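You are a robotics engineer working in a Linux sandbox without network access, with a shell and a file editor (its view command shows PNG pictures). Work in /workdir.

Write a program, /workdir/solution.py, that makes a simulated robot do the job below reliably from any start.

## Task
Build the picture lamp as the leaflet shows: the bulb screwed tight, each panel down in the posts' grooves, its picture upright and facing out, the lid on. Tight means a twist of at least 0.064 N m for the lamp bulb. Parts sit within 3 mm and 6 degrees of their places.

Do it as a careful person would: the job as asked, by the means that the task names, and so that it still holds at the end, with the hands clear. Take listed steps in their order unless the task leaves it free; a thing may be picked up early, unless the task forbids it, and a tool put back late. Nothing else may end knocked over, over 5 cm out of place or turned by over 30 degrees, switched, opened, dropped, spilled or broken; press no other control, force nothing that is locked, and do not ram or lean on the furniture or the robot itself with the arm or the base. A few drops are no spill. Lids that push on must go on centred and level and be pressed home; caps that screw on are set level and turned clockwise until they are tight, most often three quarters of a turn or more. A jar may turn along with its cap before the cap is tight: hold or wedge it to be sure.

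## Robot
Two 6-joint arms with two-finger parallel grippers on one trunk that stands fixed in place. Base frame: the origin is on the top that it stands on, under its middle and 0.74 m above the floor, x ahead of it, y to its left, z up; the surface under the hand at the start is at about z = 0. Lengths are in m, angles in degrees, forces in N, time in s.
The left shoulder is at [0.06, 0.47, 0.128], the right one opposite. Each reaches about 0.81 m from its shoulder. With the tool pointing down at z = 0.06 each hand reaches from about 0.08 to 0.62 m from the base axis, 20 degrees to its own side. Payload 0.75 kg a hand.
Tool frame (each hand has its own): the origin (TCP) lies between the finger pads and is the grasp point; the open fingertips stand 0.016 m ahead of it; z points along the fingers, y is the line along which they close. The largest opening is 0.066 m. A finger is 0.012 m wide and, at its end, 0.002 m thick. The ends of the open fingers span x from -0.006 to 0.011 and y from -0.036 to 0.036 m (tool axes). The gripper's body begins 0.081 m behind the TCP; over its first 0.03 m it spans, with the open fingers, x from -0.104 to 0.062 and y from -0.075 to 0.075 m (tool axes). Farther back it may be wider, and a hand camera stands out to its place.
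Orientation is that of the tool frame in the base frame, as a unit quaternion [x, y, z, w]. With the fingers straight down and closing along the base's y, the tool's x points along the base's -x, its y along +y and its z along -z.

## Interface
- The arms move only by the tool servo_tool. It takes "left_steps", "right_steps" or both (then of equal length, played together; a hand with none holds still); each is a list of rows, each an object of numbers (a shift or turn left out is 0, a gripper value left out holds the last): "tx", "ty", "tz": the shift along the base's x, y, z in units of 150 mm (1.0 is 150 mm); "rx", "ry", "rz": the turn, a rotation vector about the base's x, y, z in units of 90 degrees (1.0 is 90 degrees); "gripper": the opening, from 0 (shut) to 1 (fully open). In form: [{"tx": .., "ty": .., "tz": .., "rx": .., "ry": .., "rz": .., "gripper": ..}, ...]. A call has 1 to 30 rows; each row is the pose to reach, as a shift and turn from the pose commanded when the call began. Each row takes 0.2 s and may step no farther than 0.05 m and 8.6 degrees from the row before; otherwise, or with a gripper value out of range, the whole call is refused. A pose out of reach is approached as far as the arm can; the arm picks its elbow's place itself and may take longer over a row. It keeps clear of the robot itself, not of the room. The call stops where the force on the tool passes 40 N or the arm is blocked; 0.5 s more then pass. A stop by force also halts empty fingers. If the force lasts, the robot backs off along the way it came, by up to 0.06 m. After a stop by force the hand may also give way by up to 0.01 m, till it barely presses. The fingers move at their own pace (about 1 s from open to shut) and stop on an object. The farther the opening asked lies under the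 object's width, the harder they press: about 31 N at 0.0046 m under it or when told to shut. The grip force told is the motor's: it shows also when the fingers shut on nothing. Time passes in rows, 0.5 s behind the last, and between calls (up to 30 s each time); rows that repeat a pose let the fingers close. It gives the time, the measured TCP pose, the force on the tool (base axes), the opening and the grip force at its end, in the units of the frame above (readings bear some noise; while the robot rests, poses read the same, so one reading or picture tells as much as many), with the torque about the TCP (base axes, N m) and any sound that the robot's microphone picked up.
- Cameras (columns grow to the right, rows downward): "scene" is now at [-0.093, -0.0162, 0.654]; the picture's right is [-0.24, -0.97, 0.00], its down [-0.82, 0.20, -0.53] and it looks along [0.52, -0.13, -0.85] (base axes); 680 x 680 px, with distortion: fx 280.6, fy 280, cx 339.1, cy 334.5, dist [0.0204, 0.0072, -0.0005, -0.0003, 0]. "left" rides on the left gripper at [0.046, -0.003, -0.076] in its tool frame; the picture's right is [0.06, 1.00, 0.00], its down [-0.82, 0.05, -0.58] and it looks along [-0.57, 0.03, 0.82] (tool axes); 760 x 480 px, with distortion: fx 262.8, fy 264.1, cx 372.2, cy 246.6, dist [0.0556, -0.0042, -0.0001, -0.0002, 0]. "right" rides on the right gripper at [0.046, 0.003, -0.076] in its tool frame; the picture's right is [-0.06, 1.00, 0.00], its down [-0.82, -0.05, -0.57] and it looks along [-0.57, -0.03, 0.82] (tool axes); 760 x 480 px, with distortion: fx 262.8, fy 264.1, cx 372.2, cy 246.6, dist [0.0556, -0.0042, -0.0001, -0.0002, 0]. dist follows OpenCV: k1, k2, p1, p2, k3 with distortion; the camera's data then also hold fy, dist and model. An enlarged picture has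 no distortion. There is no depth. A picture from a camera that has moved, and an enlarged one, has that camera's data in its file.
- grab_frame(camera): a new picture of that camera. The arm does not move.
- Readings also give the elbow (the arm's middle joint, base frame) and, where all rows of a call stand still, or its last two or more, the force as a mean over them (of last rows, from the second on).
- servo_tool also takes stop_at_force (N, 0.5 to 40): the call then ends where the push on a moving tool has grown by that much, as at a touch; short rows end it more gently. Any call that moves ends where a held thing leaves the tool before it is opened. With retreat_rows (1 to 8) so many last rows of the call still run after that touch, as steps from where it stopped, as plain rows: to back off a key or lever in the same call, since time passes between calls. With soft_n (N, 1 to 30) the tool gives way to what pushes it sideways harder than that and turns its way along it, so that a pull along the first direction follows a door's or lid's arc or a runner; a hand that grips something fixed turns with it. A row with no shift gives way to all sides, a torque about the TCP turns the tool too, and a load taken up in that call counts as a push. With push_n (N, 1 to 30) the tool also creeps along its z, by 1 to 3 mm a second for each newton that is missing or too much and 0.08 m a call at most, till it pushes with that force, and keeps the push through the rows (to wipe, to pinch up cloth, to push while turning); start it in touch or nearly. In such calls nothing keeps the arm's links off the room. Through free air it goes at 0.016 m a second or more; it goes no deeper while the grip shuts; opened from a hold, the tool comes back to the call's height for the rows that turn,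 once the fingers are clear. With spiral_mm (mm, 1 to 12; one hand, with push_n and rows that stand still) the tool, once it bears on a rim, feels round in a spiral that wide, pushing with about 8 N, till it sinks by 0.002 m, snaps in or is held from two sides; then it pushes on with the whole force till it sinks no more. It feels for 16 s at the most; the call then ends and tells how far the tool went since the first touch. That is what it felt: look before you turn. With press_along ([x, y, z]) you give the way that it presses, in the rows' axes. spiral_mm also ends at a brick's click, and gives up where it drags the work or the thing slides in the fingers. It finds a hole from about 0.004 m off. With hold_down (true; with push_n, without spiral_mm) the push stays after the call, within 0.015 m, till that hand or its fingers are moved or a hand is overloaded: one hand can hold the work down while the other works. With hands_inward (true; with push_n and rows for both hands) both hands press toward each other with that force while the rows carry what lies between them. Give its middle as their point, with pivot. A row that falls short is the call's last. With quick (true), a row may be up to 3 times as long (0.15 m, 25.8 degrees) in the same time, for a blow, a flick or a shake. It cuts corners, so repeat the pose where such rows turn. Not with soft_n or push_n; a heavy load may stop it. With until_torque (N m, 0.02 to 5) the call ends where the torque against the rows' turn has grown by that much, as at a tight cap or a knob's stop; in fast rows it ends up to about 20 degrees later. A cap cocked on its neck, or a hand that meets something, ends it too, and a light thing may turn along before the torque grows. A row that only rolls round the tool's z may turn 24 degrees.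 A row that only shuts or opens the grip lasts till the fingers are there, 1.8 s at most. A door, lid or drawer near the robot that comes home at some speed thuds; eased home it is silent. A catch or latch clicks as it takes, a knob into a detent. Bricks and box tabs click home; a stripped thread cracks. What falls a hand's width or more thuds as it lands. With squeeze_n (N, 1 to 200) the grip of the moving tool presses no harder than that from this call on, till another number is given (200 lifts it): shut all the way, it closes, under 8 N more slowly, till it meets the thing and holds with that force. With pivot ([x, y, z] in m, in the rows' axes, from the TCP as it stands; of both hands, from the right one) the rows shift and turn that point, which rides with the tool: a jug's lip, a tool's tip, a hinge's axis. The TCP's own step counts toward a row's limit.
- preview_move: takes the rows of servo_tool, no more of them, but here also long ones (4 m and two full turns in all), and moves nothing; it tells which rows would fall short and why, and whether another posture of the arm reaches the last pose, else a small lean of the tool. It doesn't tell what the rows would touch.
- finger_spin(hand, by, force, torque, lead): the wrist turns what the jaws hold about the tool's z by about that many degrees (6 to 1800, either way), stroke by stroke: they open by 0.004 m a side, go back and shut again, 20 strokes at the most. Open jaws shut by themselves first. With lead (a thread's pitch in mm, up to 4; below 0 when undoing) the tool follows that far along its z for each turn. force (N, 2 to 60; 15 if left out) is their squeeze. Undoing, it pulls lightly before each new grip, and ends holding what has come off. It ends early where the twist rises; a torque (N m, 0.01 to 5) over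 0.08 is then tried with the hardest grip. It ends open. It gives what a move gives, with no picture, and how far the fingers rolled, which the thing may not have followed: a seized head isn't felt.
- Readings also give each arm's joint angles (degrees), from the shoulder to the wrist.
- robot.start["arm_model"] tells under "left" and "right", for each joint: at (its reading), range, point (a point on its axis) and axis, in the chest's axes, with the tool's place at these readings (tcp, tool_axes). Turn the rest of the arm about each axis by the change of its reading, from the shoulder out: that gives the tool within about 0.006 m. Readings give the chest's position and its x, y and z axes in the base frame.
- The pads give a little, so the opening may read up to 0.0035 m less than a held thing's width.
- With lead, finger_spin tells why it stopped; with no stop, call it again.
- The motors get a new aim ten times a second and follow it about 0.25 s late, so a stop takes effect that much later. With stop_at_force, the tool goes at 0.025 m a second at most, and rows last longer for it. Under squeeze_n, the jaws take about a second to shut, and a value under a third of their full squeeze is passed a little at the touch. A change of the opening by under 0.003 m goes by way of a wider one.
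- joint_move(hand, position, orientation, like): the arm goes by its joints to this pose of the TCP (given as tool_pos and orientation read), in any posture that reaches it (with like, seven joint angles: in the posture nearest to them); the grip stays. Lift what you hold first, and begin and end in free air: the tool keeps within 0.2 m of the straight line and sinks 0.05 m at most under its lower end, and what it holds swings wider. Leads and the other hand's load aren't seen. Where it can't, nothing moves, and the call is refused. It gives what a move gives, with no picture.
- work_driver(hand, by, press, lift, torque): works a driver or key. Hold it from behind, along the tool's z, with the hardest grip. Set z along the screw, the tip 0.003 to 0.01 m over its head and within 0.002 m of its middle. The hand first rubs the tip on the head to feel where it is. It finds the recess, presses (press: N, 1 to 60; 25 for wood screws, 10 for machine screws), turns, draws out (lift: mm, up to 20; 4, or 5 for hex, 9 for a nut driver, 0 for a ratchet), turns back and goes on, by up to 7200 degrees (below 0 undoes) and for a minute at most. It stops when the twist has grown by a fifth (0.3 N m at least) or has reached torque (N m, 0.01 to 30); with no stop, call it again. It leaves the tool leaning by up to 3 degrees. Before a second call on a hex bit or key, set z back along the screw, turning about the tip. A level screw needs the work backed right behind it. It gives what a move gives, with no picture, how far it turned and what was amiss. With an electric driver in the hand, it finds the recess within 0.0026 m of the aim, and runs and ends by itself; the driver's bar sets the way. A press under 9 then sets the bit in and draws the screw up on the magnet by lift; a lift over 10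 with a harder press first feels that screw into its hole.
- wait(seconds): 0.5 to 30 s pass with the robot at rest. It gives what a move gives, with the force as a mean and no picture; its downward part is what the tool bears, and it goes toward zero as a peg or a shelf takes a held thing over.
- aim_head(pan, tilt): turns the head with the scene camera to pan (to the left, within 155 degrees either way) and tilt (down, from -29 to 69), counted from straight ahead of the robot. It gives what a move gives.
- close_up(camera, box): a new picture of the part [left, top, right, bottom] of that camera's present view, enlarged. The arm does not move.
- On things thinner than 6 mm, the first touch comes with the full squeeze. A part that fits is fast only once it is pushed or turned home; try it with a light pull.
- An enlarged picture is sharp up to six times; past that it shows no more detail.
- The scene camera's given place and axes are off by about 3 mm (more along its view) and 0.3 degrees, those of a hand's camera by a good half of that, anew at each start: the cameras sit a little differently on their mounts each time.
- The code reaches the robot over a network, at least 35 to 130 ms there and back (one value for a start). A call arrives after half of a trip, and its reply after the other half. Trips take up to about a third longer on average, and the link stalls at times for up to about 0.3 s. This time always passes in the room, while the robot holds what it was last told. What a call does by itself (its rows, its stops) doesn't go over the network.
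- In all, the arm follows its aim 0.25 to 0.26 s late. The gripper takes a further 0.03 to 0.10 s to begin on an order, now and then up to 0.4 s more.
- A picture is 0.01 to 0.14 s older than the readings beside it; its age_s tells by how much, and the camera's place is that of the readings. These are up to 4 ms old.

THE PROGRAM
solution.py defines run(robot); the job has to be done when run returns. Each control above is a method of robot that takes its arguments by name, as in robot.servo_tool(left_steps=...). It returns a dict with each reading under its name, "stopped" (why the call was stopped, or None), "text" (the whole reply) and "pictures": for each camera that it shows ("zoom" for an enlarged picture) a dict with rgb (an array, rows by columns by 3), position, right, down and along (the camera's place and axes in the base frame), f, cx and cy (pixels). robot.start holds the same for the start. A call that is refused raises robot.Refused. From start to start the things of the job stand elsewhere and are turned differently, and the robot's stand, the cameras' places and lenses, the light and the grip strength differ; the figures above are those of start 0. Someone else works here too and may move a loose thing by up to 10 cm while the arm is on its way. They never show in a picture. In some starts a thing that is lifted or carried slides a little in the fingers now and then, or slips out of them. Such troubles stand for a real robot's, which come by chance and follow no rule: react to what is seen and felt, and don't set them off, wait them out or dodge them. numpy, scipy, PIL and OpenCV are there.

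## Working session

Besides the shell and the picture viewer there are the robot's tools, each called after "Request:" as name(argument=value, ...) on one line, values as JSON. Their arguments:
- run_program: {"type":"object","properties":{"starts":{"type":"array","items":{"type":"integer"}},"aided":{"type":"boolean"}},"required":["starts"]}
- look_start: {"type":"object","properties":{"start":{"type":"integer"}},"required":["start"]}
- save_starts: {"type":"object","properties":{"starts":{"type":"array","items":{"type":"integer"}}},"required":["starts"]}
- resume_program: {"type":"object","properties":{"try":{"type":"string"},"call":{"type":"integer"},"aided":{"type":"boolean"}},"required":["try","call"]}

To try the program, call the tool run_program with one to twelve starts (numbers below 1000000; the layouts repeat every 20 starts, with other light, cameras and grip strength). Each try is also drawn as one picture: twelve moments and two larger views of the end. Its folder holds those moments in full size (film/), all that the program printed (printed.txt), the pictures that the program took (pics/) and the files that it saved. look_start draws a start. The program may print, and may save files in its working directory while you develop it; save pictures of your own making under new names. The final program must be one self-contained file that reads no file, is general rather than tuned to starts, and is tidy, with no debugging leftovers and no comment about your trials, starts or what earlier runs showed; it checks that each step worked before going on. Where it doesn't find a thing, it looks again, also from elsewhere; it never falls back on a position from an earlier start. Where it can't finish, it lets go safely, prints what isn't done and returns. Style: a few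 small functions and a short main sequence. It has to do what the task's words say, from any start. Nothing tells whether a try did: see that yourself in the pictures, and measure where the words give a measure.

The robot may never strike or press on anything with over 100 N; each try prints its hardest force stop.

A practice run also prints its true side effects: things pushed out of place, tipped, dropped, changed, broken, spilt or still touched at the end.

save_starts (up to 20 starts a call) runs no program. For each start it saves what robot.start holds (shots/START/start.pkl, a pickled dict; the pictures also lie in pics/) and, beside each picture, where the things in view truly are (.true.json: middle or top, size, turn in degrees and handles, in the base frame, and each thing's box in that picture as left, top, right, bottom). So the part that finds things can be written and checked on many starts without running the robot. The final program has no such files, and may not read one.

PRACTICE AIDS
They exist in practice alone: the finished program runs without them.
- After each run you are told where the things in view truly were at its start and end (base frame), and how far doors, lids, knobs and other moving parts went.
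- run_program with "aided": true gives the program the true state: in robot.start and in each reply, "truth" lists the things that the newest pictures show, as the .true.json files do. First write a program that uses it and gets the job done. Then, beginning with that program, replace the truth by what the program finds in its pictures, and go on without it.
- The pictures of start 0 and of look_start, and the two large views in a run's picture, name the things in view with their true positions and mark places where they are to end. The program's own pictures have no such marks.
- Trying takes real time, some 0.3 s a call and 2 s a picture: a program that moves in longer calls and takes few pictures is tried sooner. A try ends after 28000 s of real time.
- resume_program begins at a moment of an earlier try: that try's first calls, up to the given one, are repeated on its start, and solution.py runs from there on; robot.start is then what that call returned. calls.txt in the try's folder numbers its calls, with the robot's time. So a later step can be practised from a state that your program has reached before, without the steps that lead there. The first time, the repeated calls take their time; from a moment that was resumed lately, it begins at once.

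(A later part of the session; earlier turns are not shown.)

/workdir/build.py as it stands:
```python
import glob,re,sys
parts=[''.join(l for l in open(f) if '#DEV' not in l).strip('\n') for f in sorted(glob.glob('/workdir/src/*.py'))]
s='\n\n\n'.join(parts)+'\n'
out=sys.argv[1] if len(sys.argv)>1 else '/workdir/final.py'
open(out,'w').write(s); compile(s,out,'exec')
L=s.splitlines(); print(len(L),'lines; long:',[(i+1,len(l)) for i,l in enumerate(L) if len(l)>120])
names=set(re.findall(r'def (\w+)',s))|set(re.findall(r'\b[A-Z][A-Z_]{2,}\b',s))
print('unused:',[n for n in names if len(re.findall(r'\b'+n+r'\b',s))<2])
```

```bash
cd /workdir && grep -v survey runs/045_start312/dev.txt | awk '$1>=548 && $1<=690' | cut -c1-150; echo; grep -v survey runs/045_start305/dev.txt | grep "locate.*panel\|!!" | cut -c1-150; echo; grep -v survey runs/045_start315/dev.txt | head -14 | cut -c1-150;  grep survey runs/045_start315/dev.txt | cut -c1-50 | awk 'NR%6==1'
```

```text
548   f100 l check_load green panel 1 found 0.88 0.83 214 [-0.2  1.4 -0.3  0.3  0.3  0. ] gap 2.1
549   f101 l sight_lamp base 9 found 0.68 0.67 784 [ 0.  -0.  -0.1  0.1 -0.1  0. ] gap 2.1
551   f102 l check_load green panel 1 found 0.89 0.83 213 [-0.  -0.  -0.2  0.   0.   0. ] gap 2.1
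552   f103 l sight_lamp base 9 found 0.71 0.68 759 [ 0.4 -0.2 -0.1 -0.  -0.1 -0. ] gap 2.1
556    dip 4 [ 0.7  0.1 -7.8  0.4 -0.1 -0.1]
557    entered [69.1]
558   f104 l has_swung green panel 1 found 0.85 0.73 167 [-0.1  0.1 -0.   0.1  0.1  0. ] gap 2.1
558    swung [0.  0.9]
559    pressed [-2.2]
565   f105 l sight_lamp base 9 found 0.74 0.66 837 [ 0.2 -0.1  0.3 -0.   0.2 -0. ] gap 65.6
566   f106 l settle green panel 1 found 0.63 0.63 111 [ 0.  -0.   0.3 -0.   0.1  0.1] gap 65.6
567   f107 l settle green panel 1 found 0.66 0.46 136 [0.3 0.1 1.9 0.3 0.2 0.1] gap 65.6
567    seated [ 0.  -0.   0.3  0.1  0.1  0.1]
567 !! Trouble: the green panel does not sit right
683   f114 l sight_lamp base 9 found 0.73 0.65 824 [-0.  -2.3  0.9 -0.1  0.  -0.1] gap 65.6
684   f115 l settle green panel 1 found 0.68 0.48 110 [-0.   0.   0.2 -0.  -0.  -0.1] gap 65.6
685   f116 l settle green panel 1 found 0.76 0.77 139 [-0.  -0.   1.7 -0.2 -0.2  0. ] gap 65.6
685    seated [-0.  -0.   1.7 -0.3 -0.   0. ]
685 STEP 12 the lid real 2117
685   pick lid right cost 0.0 lean 0 [  73.  -219.4    0.1]
690   f117 r locate lid 1 found 0.95 0.95 363 [ 1.9 -0.5 -0.4 -0.1 -0.3 -0.3] gap 61.4

452   f073 l locate white panel 1 found 0.48 0.47 273 [-10.1  -1.2  -2.2   1.4  -0.3   0.7] gap 42.8
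453   f074 l locate white panel 1 found 0.74 0.48 249 [-9.8 -2.1 -2.7  1.3  1.8  0.7] gap 42.8
455   f075 l locate white panel 1 found 0.83 0.03 211 [-2.2 -1.9  1.6  0.3  0.6 -0.1] gap 21.0
483   f083 l locate yellow panel 1 found 0.53 0.49 202 [-6.8 -9.3  3.3  0.1 -1.1 -0.2] gap 43.0
484   f084 l locate yellow panel 1 found 0.92 0.89 183 [-7.  -9.2 -3.4  0.  -0.6 -0.2] gap 43.0
486   f085 l locate yellow panel 1 found 0.87 0.37 213 [ 0.3  0.6  1.2 -0.2  0.2  0. ] gap 21.1
510   f093 l locate blue panel 1 found 0.31 0.26 224 [-8.7 -1.2 -1.   0.2 -1.9  2.8] gap 43.1
511   f094 l locate blue panel 1 found 0.47 0.37 257 [-8.1 -2.9 -1.2 -0.3 -3.3  0.1] gap 43.1
512   f095 l locate blue panel 1 found 0.45 0.43 154 [-6.5 -2.5 -1.7  0.4 -0.2  0.1] gap 43.1
512 !! Trouble: the blue panel is not where it was expected
621   f102 l locate blue panel 1 found 0.86 0.70 169 [-4.4 -2.  -0.9  0.6 -0.3 -0.7] gap 43.2
623   f103 l locate blue panel 1 found 0.90 0.43 207 [ 1.7  0.4 -1.2 -0.1 -0.7  0.3] gap 21.0
654   f111 l locate green panel 1 found 0.91 0.87 176 [-0.2 -1.5 -3.4  0.7  0.5 -0.4] gap 43.1
656   f112 l locate green panel 1 found 0.78 0.29 212 [-0.9 -1.   1.   0.2 -0.2 -0.1] gap 21.0
709 !! built
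713 !! JUDGE 10 seen; bad [] order True

0 STEP 0 finding the parts real 1
105   f007 l sight_lamp base 1 found 0.22 0.06 566 [-11.3  22.2  -7.    1.6   0.7   3.7] gap 66.0
106   f008 l sight_lamp base 1 found 0.25 0.18 366 [ 83.6 -77.6 -26.3   0.8   1.9   1.1] gap 66.0
107   f009 l sight_lamp base 1 found 0.43 0.35 403 [-13.7  52.7  -2.2  -2.5  -0.3   3.9] gap 66.0
107 !! Trouble: the base is not where it was expected
216   f016 l sight_lamp base 1 found 0.25 0.15 448 [ -5.8 -64.    0.7  -1.7   2.6   3.5] gap 66.0
217   f017 l sight_lamp base 1 found 0.31 0.27 366 [ 78.4 -86.7 -25.8  -2.    5.4   9.6] gap 66.0
218   f018 l sight_lamp base 1 found 0.72 0.68 416 [-16.7  55.8  -5.3   2.2   2.5   3.5] gap 66.0
221   f019 l sight_lamp base 1 found 0.70 0.65 511 [-0.8  0.7 -0.1  0.2  0.1 -0. ] gap 66.0
226   f020 r sight_lamp base 1 found 0.85 0.84 599 [-13.8 -22.2  -3.6  -2.5   0.8  -1.7] gap 66.1
229   f021 r sight_lamp base 1 found 0.73 0.68 682 [ 0.5 -2.2  1.7 -0.9 -0.3 -0.1] gap 66.1
324 STEP 1 setting out the base real 1398
324   pick base right cost 0.0 lean 0 [369.  -87.9   0. ]
327   f028 r locate base 1 found 0.90 0.89 580 [-1.2  3.3  1.6 -0.   0.   0.2] gap 66.1
102   f001 survey [ 371.3 -123.2] ['lid 0.80', 'wh
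213   f010 survey [ 373.6 -124.5] ['lid 0.80', 'wh
324   f022 survey [369.  -87.9] ['lid 0.83', 'whi 
```

```bash
cd /workdir && ls && cp solution.py prev_solution_backup.py && python build.py good3.py && wc -l good3.py good2.py && diff good2.py good3.py | head -300
```

```text
__pycache__
build.py
cams.py
clr.py
dev
e.py
end031.png
endpics.py
final.py
good1.py
good2.py
headless.py
hs.py
leaf_check.png
lg.py
mock.py
mont.py
nm.py
pd.py
pics
pz.py
r1.py
rep.py
runs
shots
sl.py
sm.py
solution.py
src
src_v1
src_v2
start0
stub.py
t.py
t2.py
t3.py
t4.py
t5.py
tab.py
tab2.py
v
var.py
1471 lines; long: []
unused: ['BORDER_TRANSPARENT', 'CHAIN_APPROX_SIMPLE', 'INTER_NEAREST', 'WAIST', 'MORPH_OPEN', 'INTER_CUBIC', 'RETR_EXTERNAL', 'BORDER_REPLICATE', 'INTER_AREA']
  1471 good3.py
  1428 good2.py
  2899 total
779,781c779,781
< def overview(robot, zoom=4):
<     """The work area as one picture, put together from enlarged parts of the scene camera's view."""
<     whole = robot.grab_frame(camera="scene")["pictures"]["scene"]
---
> def overview(robot, camera, zoom):
>     """The work area as one picture, put together from enlarged parts of the camera's view."""
>     whole = robot.grab_frame(camera=camera)["pictures"][camera]
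789c789
<         tile = robot.close_up(camera="scene", box=[left, top, left + side, top + side])["pictures"]["zoom"]
---
>         tile = robot.close_up(camera=camera, box=[left, top, left + side, top + side])["pictures"]["zoom"]
795a796,805
> def hand_views(arm):
>     """Views from the raised hand, from near to far; what the fingers hide in one shows in another."""
>     for x, lean in ((0.09, 0), (0.12, 10), (0.16, 20)):
>         arm.travel(shift(x, 0.4 * arm.shoulder[1], 0.35) @ turn(y=-lean * DEG) @ DOWN, WIDEST)
>         view = overview(arm.robot, arm.side, 3)
>         view.pose = arm.pose() @ arm.mount
>         yield view
>     arm.rest()
> 
> 
831c841
<         """The likeliest places of the part in one of these attitudes."""
---
>         """The likeliest places of the part in one of these attitudes, other than far to the camera's side."""
834c844,845
<         places = GRID[cv2.erode(cards, np.ones((7, 7))) == 0]
---
>         ahead = abs(GRID[..., 1] - self.view.pose[1, 3]) < 0.75 * self.view.pose[2, 3]
>         places = GRID[ahead & (cv2.erode(cards, np.ones((7, 7))) == 0)]
850,853c861,864
<     def find(self, name, fallen=False, doubted=()):
<         """The part, among what is not yet explained; None if it does not show. Doubted poses come last."""
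<         kind, finds = PARTS[name][0], []
<         for attitudes in [kind.standing, kind.lying] if fallen and kind.lying else [kind.standing]:
---
>     def finds(self, name, fallen):
>         """What may be the part, among the things not yet explained: scores and bodies."""
>         kind = PARTS[name][0]
>         for attitudes, odds in [(kind.standing, 1)] + ([(kind.lying, 0.7)] if fallen and kind.lying else []):
858,863c869
<                     finds.append((score * 0.7 ** body.count_in(doubted), body))
<         if not finds:
<             return None
<         best = max(finds, key=lambda find: find[0])[1]
<         self.claim(best)
<         return self.facing(best) if kind is PANEL else best
---
>                     yield score * odds, self.facing(body) if kind is PANEL else body
872,878c878,882
<     def free_room(self, leaving, staying):
<         """For each cell of the table, the distance to the nearest thing other than the bodies that will leave."""
<         leaving = [Body(body.name, body.shape, body.pose, 3 * MM) for body in leaving]
<         free = self.has("table", GRID) | ~self.view.shows(GRID.reshape(-1, 3), leaving).reshape(GRID.shape[:2])
<         for corner in np.vstack([NOTHING, *(body.corners() for body in staying)]):
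<             free &= length(GRID[..., :2] - corner[:2]) > 8 * MM
<         return CELL * cv2.distanceTransform(cv2.medianBlur(np.uint8(free), 3), cv2.DIST_L2, 5)
---
>     def free(self, leaving):
>         """The cells that show the bare table, or one of the bodies that will leave."""
>         cells, leaving = GRID.reshape(-1, 3), [part(body.name, body.pose, 3 * MM) for body in leaving]
>         free = self.has("table", cells) | ~self.view.shows(cells, leaving)
>         return (free & self.view.shows(cells, [])).reshape(GRID.shape[:2])
895a900,923
> def claim(surveys, bodies):
>     for survey, body in itertools.product(surveys, bodies):
>         survey.claim(body)
> 
> 
> def find(surveys, name, fallen=False, doubted=()):
>     """The part as it shows best in any of the surveys; None if it does not show. Doubted poses come last."""
>     finds = [(score * 0.7 ** body.count_in(doubted), body)
>              for survey in surveys for score, body in survey.finds(name, fallen)]
>     if not finds:
>         return None
>     best = max(finds, key=lambda entry: entry[0])[1]
>     claim(surveys, [best])
>     return best
> 
> 
> def free_room(surveys, leaving, staying):
>     """For each cell of the table, the distance to the nearest thing other than the bodies that will leave."""
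>     free = np.any([survey.free(leaving) for survey in surveys], axis=0)
>     for corner in np.vstack([NOTHING, *(body.corners() for body in staying)]):
>         free &= length(GRID[..., :2] - corner[:2]) > 8 * MM
>     return CELL * cv2.distanceTransform(cv2.medianBlur(np.uint8(free), 3), cv2.DIST_L2, 5)
> 
> 
909a938
>         self.has_head = "head pan, tilt" in robot.start
931c960
<         """Views of the table: from the head, then from either hand."""
---
>         """Sets of views of the table: from the head, if there is one, then from the empty hands."""
934c963
<         for pan, tilt in ((0, 62), (25, 50)):
---
>         for pan, tilt in [(0, 62), (25, 50)] if self.has_head else []:
936,942c965,966
<             yield overview(self.robot)
<         for arm in self.arms:
<             arm.travel(shift(0.25, 0.35 * arm.shoulder[1], 0.31) @ DOWN)
<             view = View(self.robot.grab_frame(camera=arm.side)["pictures"][arm.side])
<             view.pose = arm.pose() @ arm.mount
<             arm.rest()
<             yield view
---
>             yield [overview(self.robot, "scene", 4)]
>         yield [view for arm in self.arms if not arm.held for view in hand_views(arm)]
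944,948c968,969
<     def find_lamp(self, survey):
<         if len(self.built) == 1:
<             base = survey.find("base")
<             if base or self.place is None:
<                 return base and base.pose
---
>     def match_lamp(self, survey):
>         """The lamp's base, sought around its last place, and the share of the lamp's edges that show there."""
951c972
<         if len(self.built) > 2:
---
>         if len(self.built) > 2 and found:
954a976,983
>         return base, found
> 
>     def find_lamp(self, surveys):
>         if len(self.built) == 1:
>             base = find(surveys, "base")
>             if base or self.place is None:
>                 return base and base.pose
>         base, found = max(map(self.match_lamp, surveys), key=lambda match: match[1])
957,958c986
<         for body in self.lamp(base.pose):
<             survey.claim(body)
---
>         claim(surveys, self.lamp(base.pose))
967,971c995,998
<         for number, view in enumerate(self.views()):
<             survey = Survey(view)
<             place = self.find_lamp(survey)
<             for body in self.loose:
<                 survey.claim(body)
---
>         for number, views in enumerate(self.views()):
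>             surveys = [Survey(view) for view in views]
>             place = self.find_lamp(surveys)
>             claim(surveys, self.loose)
973c1000
<                 if body := survey.find(name, again, self.doubted):
---
>                 if body := find(surveys, name, again, self.doubted):
978c1005
<                 self.room = survey.free_room(self.lamp(), self.loose)
---
>                 self.room = free_room(surveys, self.lamp(), self.loose)
979a1007
>                 fences = [fence for survey in surveys for fence in survey.fences()]
981c1009
<                     arm.obstacles = np.vstack([TRUNK.corners(), *survey.fences()])
---
>                     arm.obstacles = np.vstack([TRUNK.corners(), *fences])
1011a1040,1050
>     def take_bearings(self):
>         """With no head, the lamp's place is rough at first: it is moved to where the arms see it, on average."""
>         for count, arm in enumerate(self.arms, 1):
>             if not arm.sighted:
>                 arm.doubt[6:12, 6:12] += spread([25, 25, 0], [0, 0, 3])
>                 self.call(arm)
>                 drift = arm.errors[6:12] * [1, 1, 0, 0, 0, 1] / count
>                 self.place = motion(-drift) @ self.place
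>                 for other in self.arms[:count]:
>                     other.errors[6:12] = six_of(motion(-drift) @ motion(other.errors[6:12]))
> 
1387c1426,1430
<     bench.survey(["bulb", "post", *PANELS, "lid"] if bench.place is None else [])
---
>     needed = ["bulb", "post", *PANELS, "lid"] if bench.place is None else []
>     if not (bench.has_head or all(arm.sighted for arm in bench.arms)):
>         bench.survey()
>         bench.take_bearings()
>     bench.survey(needed)
```

```bash
cd /workdir && grep -n "WAIST" good3.py; sed -n 1,480p good3.py
```

```text
467:WAIST, SHOULDER, ELBOW, TWIST, WRIST, ROLL = range(6)
"""Builds the picture lamp: the bulb, four posts, four picture panels and the lid.

Every part is found by fitting its outline to the pictures. The same fits tell where the hands truly
are and how a part sits in the fingers, so each part is lined up by sight and checked afterwards.
Poses are 4 x 4 matrices in the robot's base frame; lengths are in m and angles in radians.
"""
import collections
import contextlib
import copy
import functools
import itertools

import cv2
import numpy as np
from scipy.spatial import ConvexHull
from scipy.spatial.transform import Rotation

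MM, DEG = 0.001, np.pi / 180
QUARTER = np.pi / 2


class Trouble(Exception):
    """A step did not work."""


class Missing(Trouble):
    """A thing does not show where it was expected."""


# ---------------------------------------------------------------- poses

def shift(x=0.0, y=0.0, z=0.0):
    pose = np.eye(4)
    pose[:3, 3] = x, y, z
    return pose


def turn(x=0.0, y=0.0, z=0.0):
    pose = np.eye(4)
    pose[:3, :3] = cv2.Rodrigues(np.array([x, y, z], float))[0]
    return pose


def inverse(pose):
    return np.linalg.inv(pose)


def motion(six):
    """The pose made of a shift and a rotation vector."""
    return shift(*six[:3]) @ turn(*six[3:])


def about(frame, six):
    """The motion six, given in the frame's axes and about its origin, as one in the base frame."""
    return frame @ motion(six) @ inverse(frame)


def six_of(pose):
    return np.r_[pose[:3, 3], Rotation.from_matrix(pose[:3, :3]).as_rotvec()]


def offset(goal, pose):
    """The shift and rotation vector, in base axes, that lead from pose to goal."""
    return np.r_[goal[:3, 3] - pose[:3, 3], six_of(goal @ inverse(pose))[3:]]


def carry(pose, points):
    return np.asarray(points) @ pose[:3, :3].T + pose[:3, 3]


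def length(vectors):
    return np.linalg.norm(vectors, axis=-1)


def yaw_of(pose):
    return np.arctan2(pose[1, 0], pose[0, 0])


def tilt_of(pose):
    return np.arccos(np.clip(pose[2, 2], -1, 1))


def wrap(angle, period=2 * np.pi):
    return (angle + period / 2) % period - period / 2


def around(pose, count=4):
    return [turn(z=2 * np.pi * index / count) @ pose for index in range(count)]


def spread(mm, degrees):
    """The covariance of a pose that is uncertain by so much along and about each axis."""
    return np.diag(np.r_[np.ones(3) * mm * MM, np.ones(3) * degrees * DEG] ** 2 + 1e-14)


def recast(doubt, frame, other):
    """A covariance that is given in the frame's axes, in those of the other frame."""
    slopes = np.array([six_of(about(inverse(other) @ frame, 1e-6 * axis)) for axis in np.eye(6)]).T / 1e-6
    return slopes @ doubt @ slopes.T


# ---------------------------------------------------------------- shapes (given in mm)

def block(xs, ys, zs):
    return np.array(list(itertools.product(xs, ys, zs)), float)


def ring(radius, z, sides=32):
    angles = np.arange(sides) * 2 * np.pi / sides
    return np.c_[radius * np.cos(angles), radius * np.sin(angles), np.full(sides, z)]


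def square(half, z, x=0.0, y=0.0):
    return np.array([[x + a * half, y + b * half, z] for a, b in ((1, 1), (-1, 1), (-1, -1), (1, -1))])


def lathe(*profile):
    return np.vstack([ring(radius, z) for radius, z in profile])


class Shape:
    """Convex pieces, each given by its corners, and closed lines (points, normal) drawn on them."""

    def __init__(self, pieces, lines=()):
        self.pieces = [np.array(piece) * MM for piece in pieces]
        self.corners = np.vstack(self.pieces)
        self.planes, edges = [], []
        for piece in self.pieces:
            hull = ConvexHull(piece)
            self.planes.append(np.unique(hull.equations.round(7), axis=0))
            normals = hull.equations[:, :3]
            for face, corner in np.ndindex(hull.neighbors.shape):
                other = hull.neighbors[face, corner]
                if other > face and normals[face] @ normals[other] < 0.99999:
                    edges.append([*piece[np.delete(hull.simplices[face], corner)], normals[face], normals[other]])
        self.sharp = [edge[2] @ edge[3] < 0.5 for edge in edges]
        for points, normal in lines:
            edges += [[a * MM, b * MM, normal, normal] for a, b in zip(points, np.roll(points, 1, axis=0))]
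        self.sharp = np.r_[self.sharp, np.ones(len(edges) - len(self.sharp))] > 0
        self.edges = np.array(edges, float)

    def outline(self, eye, step):
        """Points on the edges that show from the eye, an angle of step apart, and the edges' directions."""
        start, end, first, second = self.edges.transpose(1, 0, 2)
        faces = [((eye - start) * normal).sum(1) > 0 for normal in (first, second)]
        shown = (faces[0] ^ faces[1]) | (faces[0] & self.sharp)
        start, way = start[shown], (end - start)[shown]
        sizes = length(np.cross(way, start - eye)) / length(start - eye) / length(start + way - eye)
        marks = np.interp(np.arange(step / 2, sizes.sum() - 1e-9, step), np.cumsum([0, *sizes]), range(len(way) + 1))
        edge = marks.astype(int)
        points = start[edge] + way[edge] * (marks - edge)[:, None]
        seam = (self.distances(points) < 0.02 * MM).sum(0) > 1
        return points[~seam], (way / length(way)[:, None])[edge[~seam]]

    def distances(self, points):
        """For each piece, how far at least the points lie outside it."""
        return np.array([(points @ planes[:, :3].T + planes[:, 3]).max(1) for planes in self.planes])

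    def hides(self, eye, points, margin):
        """Which points lie in or behind the shape, grown by the margin."""
        hidden = np.zeros(len(points), bool)
        for planes in self.planes:
            slope = (points - eye) @ planes[:, :3].T + 1e-12
            cut = (margin - planes[:, 3] - planes[:, :3] @ eye) / slope
            hidden |= np.where(slope < 0, cut, 0).max(1, initial=0) < np.where(slope > 0, cut, 1).min(1, initial=1)
        return hidden


class Body:
    """A shape at a pose. Where it hides other things, it is taken to be larger by its margin."""

    def __init__(self, name, shape, pose, margin=0.7 * MM):
        self.name, self.shape, self.pose, self.margin = name, shape, pose, margin

    def at(self, pose):
        return Body(self.name, self.shape, pose, self.margin)

    def corners(self):
        return carry(self.pose, self.shape.corners)

    def middle(self):
        return carry(self.pose, (self.shape.corners.min(0) + self.shape.corners.max(0)) / 2)

    def count_in(self, bodies):
        """How many of the bodies are this one, at about this pose."""
        return sum(length(body.corners() - self.corners()).max() < 0.02 for body in bodies if body.name == self.name)


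# ---------------------------------------------------------------- the kit (given in mm and degrees)

class Kind(Shape):
    """A kind of part, with its origin under its middle.

    foot: how high it stands at first; looks: the turns at which it looks different; rolls: those about its own
    axis when it has fallen over; skin, air: points that show its colour and points that do not; badge: a second
    colour and points that show it; grip, width, grips: the height at which it is held, its width there and the
    turns of the hand; play: how far it may turn in the fingers, about the tool's axes; depth: how far it sinks
    into its seat.
    """

    def __init__(self, pieces, *, skin, air, grip, width, play, depth, looks, grips=range(0, 360, 30), rolls=(),
                 foot=0, badge=None, lines=()):
        super().__init__(pieces, lines)
        self.skin, self.air, self.badge, self.play = skin, air, badge, play
        self.grip, self.width, self.depth, self.grips = grip * MM, width * MM, depth * MM, np.radians(grips)
        self.opening = self.width + 0.018
        self.standing = [shift(z=foot * MM) @ turn(z=yaw * DEG) for yaw in looks]
        flat = shift(z=self.width / 2) @ turn(y=QUARTER) @ shift(z=-skin[:, 2].mean() * MM)
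        self.lying = [turn(z=yaw * DEG) @ flat @ turn(z=roll * DEG) for yaw in range(0, 360, 4) for roll in rolls]


def chamfered(xs, ys, top_xs, top_ys):
    return np.vstack([block(xs, ys, (12, 94.2)), block(top_xs, top_ys, (96,))])


def part(name, pose, margin=0.7 * MM):
    return Body(name, PARTS[name][0], pose, margin)


UP, NOTHING = (0, 0, 1), np.zeros((0, 3))
BASE = Kind([block((-54, 54), (-54, 54), (0, 25.5)), lathe((13, 25.6), (13, 44))],
            lines=[(square(6.33, 25.5, x, y), UP) for x, y, _ in square(40, 0)] + [(ring(8.83, 44), UP)],
            skin=lathe((28, 25), (46, 25)), air=ring(88, 10), badge=("white", ring(11, 44)),
            grip=45, width=26, play=(0.7, 2, 2), depth=0, looks=range(0, 90, 3))
BULB = Kind([lathe((3.5, 0), (6.6, 3.3), (6.6, 17.8)),
             lathe((10.4, 18), (12.5, 19.9), (12.5, 52.8), (11.15, 58.5), (7.65, 63), (1.8, 65))],
            skin=lathe((7, 30), (7, 52)), air=ring(27, 40),
            grip=47, width=24.5, play=(0.3, 1, 0), depth=8, looks=[0], rolls=[0])
POST = Kind([block((-6, 6), (-6, 6), (0, 11.9)),
             chamfered((-3, 8), (-3, 8), (-3, 6.9), (-3, 6.9)),
             chamfered((-8, -0.4), (-8, -0.4), (-8, -1.5), (-8, -1.5)),
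             chamfered((-8, -3), (3.4, 8), (-8, -3), (4.5, 6.9)),
             chamfered((3.4, 8), (-8, -3), (4.5, 6.9), (-8, -3))],
            skin=block((-4, 4), (-4, 4), range(18, 97, 6)), air=lathe((19, 12), (19, 96)), foot=5,
            grip=86, width=16, play=(0.4, 1.5, 0.4), depth=12,
            looks=range(0, 360, 10), grips=range(0, 360, 90), rolls=range(0, 360, 90))
PANEL = Kind([block((-1.55, 1.55), np.linspace(-35.3, 35.3, 7), (0, 82))],  # its picture faces +x
             skin=block((0,), range(-30, 31, 10), (40, 58, 76)), air=block((0,), (-45, 45), range(40, 77, 9)), foot=3,
             grip=74, width=3, play=(0.2, 1, 0.3), depth=84, looks=range(0, 180, 6), grips=(90, 270))
LID = Kind([block((-53, 53), (-53, 53), (0, 10.3)), lathe((10.8, 21.7), (10.8, 39.8), (8.6, 42))],
           skin=lathe((28, 16), (46, 12)), air=ring(85, 5), badge=("yellow", ring(6, 38)),
           grip=42, width=21.5, play=(0.7, 2, 2), depth=8, looks=range(0, 90, 3))

PANELS = ["white panel", "yellow panel", "blue panel", "green panel"]  # as in the leaflet, anticlockwise from above
PARTS = {"base": (BASE, "red"), "bulb": (BULB, "white"), "post": (POST, "red"), "lid": (LID, "red"),
         **{name: (PANEL, name.split()[0]) for name in PANELS}}
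SEATS = {BULB: shift(z=0.036), POST: shift(0.04, 0.04, 0.0137), PANEL: shift(0.0415, 0, 0.0257), LID: shift(z=0.1017)}
TIGHT_BULB = shift(z=0.0273)

RACK = Shape([block((-9, 9), (-60, 60), (0, 22))])
TRUNK = Body("trunk", Shape([lathe((58, 0), (58, 30)), lathe(*((22, z) for z in range(30, 400, 30)))]), np.eye(4))
PALM = Shape([np.vstack([block((-30, 30), (-75, 75), (-81, -150)), block((-104, 62), (-25, 25), (-81, -150))]),
              block((25, 70), (-25, 25), (-60, -110))])
FINGER = Shape([np.vstack([block((-0.9, 8.3), (0, 0.6), (17,)), block((-13.5, 32.3), (0,), (-58,)),
                           block((-10, 24.8), (25,), (-58,))])],
               [(np.array([[4.6, 0, -6.6], [1.2, 0, -24], [4.6, 0, -6.6], [9.3, 0, -24]]), (0, -1, 0))])


# ---------------------------------------------------------------- fitting shapes to pictures

EDGE_WEIGHT = 0.3  # of one edge point, per square pixel
# found: the share of the edge points that show; weakest: that share across the direction in which it is least.
Fit = collections.namedtuple("Fit", "move six knowledge points found weakest")
# Logarithms of red and blue over green, and a quarter of that of the brightness, less those of the table.
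COLOURS = {"table": (0, 0, -0.03), "red": (0.55, 0.1, -0.15), "white": (-0.16, 0.28, 0.03),
           "grey": (-0.22, 0.33, -0.25), "yellow": (-0.04, -0.42, -0.06), "blue": (-0.45, 0.52, -0.07),
           "green": (-0.48, -0.12, -0.07)}


def wood_tint(tints):
    return np.median(tints[tints[..., 0] - tints[..., 1] > 0.3], axis=0)


def camera_pose(picture):
    pose = shift(*picture["position"])
    pose[:3, :3] = Rotation.from_matrix(np.c_[picture["right"], picture["down"], picture["along"]]).as_matrix()
    return pose


class View:
    """A picture without distortion, with the pose of its camera."""

    def __init__(self, picture):
        self.pose = camera_pose(picture)
        self.focal = np.array([picture["f"], picture.get("fy", picture["f"])])
        self.centre = np.array([picture["cx"], picture["cy"]])
        self.rgb = np.ascontiguousarray(picture["rgb"], np.uint8)
        if picture.get("dist") is not None:
            lens = np.array([[self.focal[0], 0, self.centre[0]], [0, self.focal[1], self.centre[1]], [0, 0, 1]])
            self.rgb = cv2.undistort(self.rgb, lens, np.array(picture["dist"], float))
        self.size = np.array(self.rgb.shape[1::-1])
        self.tones = np.log(cv2.GaussianBlur(self.rgb.astype(np.float32), (0, 0), 0.8) + 40)
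        self.wanted = np.ones(self.rgb.shape[:2], np.float32)

    def tints(self):
        red, green, blue = np.log(cv2.blur(self.rgb, (3, 3)).astype(np.float32) + 10).transpose(2, 0, 1)
        return np.dstack([red - green, blue - green, (red + green + blue) / 12])

    def unlikeness(self, table):
        """For each colour, how far each pixel is from it, given the tint of the table."""
        tints = self.tints() - table
        return {colour: length(tints - np.float32(tint)) for colour, tint in COLOURS.items()}

    def keep_to(self, colours, table):
        """From now on, only edges next to one of these colours count."""
        far = self.unlikeness(table)
        near = np.min([far[colour] for colour in colours], axis=0) < np.min([*far.values()], axis=0) + 0.06
        self.wanted = cv2.dilate(np.float32(near), np.ones((9, 9)))

    def project(self, points):
        local = carry(inverse(self.pose), points)
        return local[..., :2] / np.maximum(local[..., 2:], 0.005) * self.focal + self.centre

    def crop(self, points, border):
        """The part of the view that shows the points and a border, in m, around them."""
        pixels, cut = self.project(points), copy.copy(self)
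        border = 10 + border * self.focal[0] / length(points[0] - self.pose[:3, 3])
        low = np.clip(pixels.min(0) - border, 0, self.size - 40).astype(int)
        high = np.clip(pixels.max(0) + border, low + 40, self.size).astype(int)
        window = np.s_[low[1]:high[1], low[0]:high[0]]
        cut.rgb, cut.tones, cut.wanted = self.rgb[window], self.tones[window], self.wanted[window]
        cut.centre, cut.size = self.centre - low, high - low
        return cut

    def holds(self, pixels, border=3):
        return ((pixels > border) & (pixels < self.size - 1 - border)).all(-1)

    def shows(self, points, bodies, own=None):
        """Which points are in the picture and not behind one of the bodies."""
        seen = self.holds(self.project(points))
        for body in bodies:
            local = inverse(body.pose)
            margin = -0.05 * MM if body is own else body.margin
            seen[seen] = ~body.shape.hides(carry(local, self.pose[:3, 3]), carry(local, points[seen]), margin)
        return seen

    def pixel_size(self, body):
        return length(body.middle() - self.pose[:3, 3]) / self.focal[0]

    def outline(self, bodies, others=(), step=4):
        """Visible points on the bodies' edges, about step pixels apart, and the edges' normals in the picture."""
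        found = []
        for body in bodies:
            eye = carry(inverse(body.pose), self.pose[:3, 3])
            points, along = body.shape.outline(eye, step / self.focal[0])
            pair = carry(body.pose, np.stack([points, points + along * 0.1 * MM], 1))
            found.append(pair[self.shows(pair[:, 0], [*bodies, *others], body)])
        pairs = np.vstack(found)
        way = np.diff(self.project(pairs), axis=1)[:, 0]
        return pairs[:, 0], np.c_[-way[:, 1], way[:, 0]] / (length(way)[:, None] + 1e-12)

    def edge_maps(self, scale, pad):
        """For each of 12 directions, how clearly an edge runs across it, in a picture shrunk by scale."""
        small, wanted = (cv2.resize(picture, None, fx=1 / scale, fy=1 / scale, interpolation=cv2.INTER_AREA)
                         for picture in (self.tones, self.wanted))
        across, down = (cv2.Sobel(small, cv2.CV_32F, *order) / 4 for order in ((1, 0), (0, 1)))
        total = np.sqrt((across ** 2 + down ** 2).sum(2)) + 1e-6
        maps = []
        for angle in np.arange(12) * np.pi / 12:
            share = length(across * float(np.cos(angle)) + down * float(np.sin(angle))) / total
            maps.append(cv2.GaussianBlur(wanted * share ** 12 * total ** 2 / (total ** 2 + 0.15 ** 2), (0, 0), 0.8))
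        return np.pad(maps, ((0, 0), (pad, pad), (pad, pad)), constant_values=0.1)

    def search(self, choices, others, reach, grain):
        """Slides each choice of bodies over the picture; gives (score, choice, shift in pixels), best first."""
        scale = max(1.0, grain / self.pixel_size(choices[0][0]))
        pad = int(np.ceil(reach / self.pixel_size(choices[0][0]) / scale))
        maps, results = self.edge_maps(scale, pad + 1), []
        for index, bodies in enumerate(choices):
            points, normals = self.outline(bodies, others, 2 * scale)
            pixels = np.rint((self.project(points) + 0.5) / scale + 0.5).astype(int)
            ways = np.rint(np.arctan2(normals[:, 1], normals[:, 0]) * 12 / np.pi).astype(int) % 12
            score = np.zeros((2 * pad + 1, 2 * pad + 1), np.float32)
            for way, (u, v) in zip(ways, pixels):
                score += maps[way, v:v + 2 * pad + 1, u:u + 2 * pad + 1]
            _, best, _, place = cv2.minMaxLoc(score)
            results.append((best / (len(points) + 10), index, (np.array(place) - pad) * scale))
        return sorted(results, key=lambda result: -result[0]), scale

    def edges_near(self, pixels, normals, width):
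        """How far along its normal the likeliest edge lies from each pixel, and how clear it is."""
        steps = np.arange(-np.ceil(2.5 * width) - 2, np.ceil(2.5 * width) + 2.1, 0.5)
        grid = pixels[:, None] + normals[:, None] * steps[:, None]
        along = (normals[:, ::-1] * [1, -1])[:, None]
        profile = sum(cv2.remap(self.tones, (grid + side * along).astype(np.float32), None, cv2.INTER_CUBIC,
                                borderMode=cv2.BORDER_REPLICATE) for side in (-3, -1.5, 0, 1.5, 3)) / 5
        slope = length(profile[:, 2:] - profile[:, :-2])
        before, here, after = slope[:, :-2], slope[:, 1:-1], slope[:, 2:]
        places = steps[2:-2] + 0.25 * (before - after) / np.minimum(before - 2 * here + after, -1e-9)
        clear = np.where((here > before) & (here >= after), here ** 2 / (here ** 2 + 0.03 ** 2), 0)
        clear *= cv2.remap(self.wanted, np.float32(grid[:, 2:-2]), None, cv2.INTER_NEAREST)
        best = np.arange(len(pixels)), (clear * here ** 0.3 * np.exp(-0.5 * (steps[2:-2] / width) ** 2)).argmax(1)
        return np.where(clear[best] > 0, places[best], 0), clear[best]

    def slopes(self, points, frame):
        """How the points' pixels change with a small motion of the frame that carries them."""
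        steps = [frame @ motion(1e-5 * axis) @ inverse(frame) for axis in np.eye(6)]
        return np.stack([self.project(carry(step, points)) - self.project(points) for step in steps], -1) / 1e-5

    def slid(self, bodies, frame, doubt, six, slide):
        """The likeliest motion, from six on, that shifts the bodies' picture by slide pixels."""
        middle = np.mean([body.middle() for body in bodies], axis=0)
        aim = self.project(carry(about(frame, six), middle)) + slide
        for _ in range(3):
            point = carry(about(frame, six), middle)
            slopes = self.slopes(point, frame @ shift(*six[:3]))
            six = six + doubt @ slopes.T @ inverse(slopes @ doubt @ slopes.T) @ (aim - self.project(point))
        return six

    def refine(self, bodies, others, frame, doubt, six, width):
        """Moves the bodies together, from six on, till their edges lie on those of the picture."""
        prior = inverse(doubt)
        for near in np.geomspace(max(width, 1.5), 1.5, 8).tolist() + [1.5] * 2:
            move = about(frame, six)
            points, normals = self.outline([body.at(move @ body.pose) for body in bodies], others)
            if len(points) < 15:
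                return Fit(np.eye(4), np.zeros(6), np.zeros((6, 6)), 0, 0.0, 0.0)
            miss, clear = self.edges_near(self.project(points), normals, near)
            weight = clear / (1 + (miss / near) ** 2 / (0.25 if near < 2 else 1)) ** 2 * EDGE_WEIGHT
            slopes = np.einsum("na,nak->nk", normals, self.slopes(points, frame @ shift(*six[:3])))
            knowledge, pull = slopes.T * weight @ slopes, prior * (near / 1.5) ** 2
            six = six + np.linalg.solve(knowledge + pull, slopes.T @ (weight * miss) - pull @ six)
        found = clear * np.exp(-0.5 * miss ** 2)
        weakest = np.linalg.eigvals(inverse(normals.T @ normals + np.eye(2)) @ (normals.T * found @ normals)).real.min()
        return Fit(about(frame, six), six, knowledge, len(points), found.sum() / (len(points) + 5), weakest)

    def fit(self, bodies, others, frame, doubt, reach, tries=16):
        """Finds the bodies within reach of their poses; the motion and its doubt are in the frame's axes."""
        guesses = np.random.default_rng(0).multivariate_normal(np.zeros(6), doubt, tries // 2)
        guesses = np.vstack([np.zeros(6), guesses, -guesses])
        guesses = [self.slid(bodies, frame, doubt, six, self.slide_back(bodies, frame, six)) for six in guesses]
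        choices = [[body.at(about(frame, six) @ body.pose) for body in bodies] for six in guesses]
        ranking, scale = self.search(choices, others, reach, max(0.8 * MM, reach / 20))
        picked = ranking[:2]
        for entry in ranking:
            if len(picked) < 3 + tries // 30 and all(length(entry[2] - other[2]) > 2 * scale for other in picked):
                picked.append(entry)
        starts = [self.slid(bodies, frame, doubt, guesses[index], slide) for _, index, slide in picked]
        starts.append(np.zeros(6))
        fits = [self.refine(bodies, others, frame, doubt, six, wide * scale) for six in starts for wide in (1, 2.5)]
        return max(fits, key=lambda fit: fit.found + 0.1 * fit.weakest - 0.003 * fit.six @ inverse(doubt) @ fit.six)

    def match(self, choices, reach, others=()):
        """The first body of the best of these choices, moved onto the picture's edges, and the share of edges found."""
        view = self.crop(np.vstack([body.corners() for bodies in choices for body in bodies]), reach)
        ranking, scale = view.search(choices, others, reach, 1.2 * MM)
        doubt, results = spread([20, 20, 2], [1, 1, 4]), []
        for _, index, slide in ranking[:8]:
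            bodies, frame = choices[index], shift(*choices[index][0].pose[:3, 3])
            six = view.slid(bodies, frame, doubt, np.zeros(6), slide)
            fit = view.refine(bodies, others, frame, doubt, six, 2 * scale)
            results.append((bodies[0].at(fit.move @ bodies[0].pose), fit.found))
        return max(results, key=lambda result: result[1])

    def slide_back(self, bodies, frame, six):
        middle = np.mean([body.middle() for body in bodies], axis=0)
        return self.project(middle) - self.project(carry(about(frame, six), middle))


# ---------------------------------------------------------------- the arms

UPPER_ARM, FOREARM, HAND = np.array([0.05955, 0, 0.3]), 0.3, 0.1997
BEND = np.arctan2(UPPER_ARM[0], UPPER_ARM[2])
WIDEST = 0.066
OVER_PARTS, OVER_CARDS = 0.14, 0.225
DOWN = turn(y=np.pi)
WAIST, SHOULDER, ELBOW, TWIST, WRIST, ROLL = range(6)
ROW_KEYS = ("tx", "ty", "tz", "rx", "ry", "rz")
ROW_UNITS = np.array([0.15] * 3 + [QUARTER] * 3)
LOCAL_ERROR = spread(1.2, 0.25)


class Arm:
    """One arm: its kinematics, the lag of its soft joints, and how far its readings are from the truth."""

    def __init__(self, robot, side):
        self.robot, self.side = robot, side
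        model = robot.start["arm_model"][side]
        self.shoulder = np.add(model["point"][1], robot.start["chest position"]).round(3)
        self.limits = np.radians(model["range"])[[0, 1, 3, 4, 5, 6]]
```

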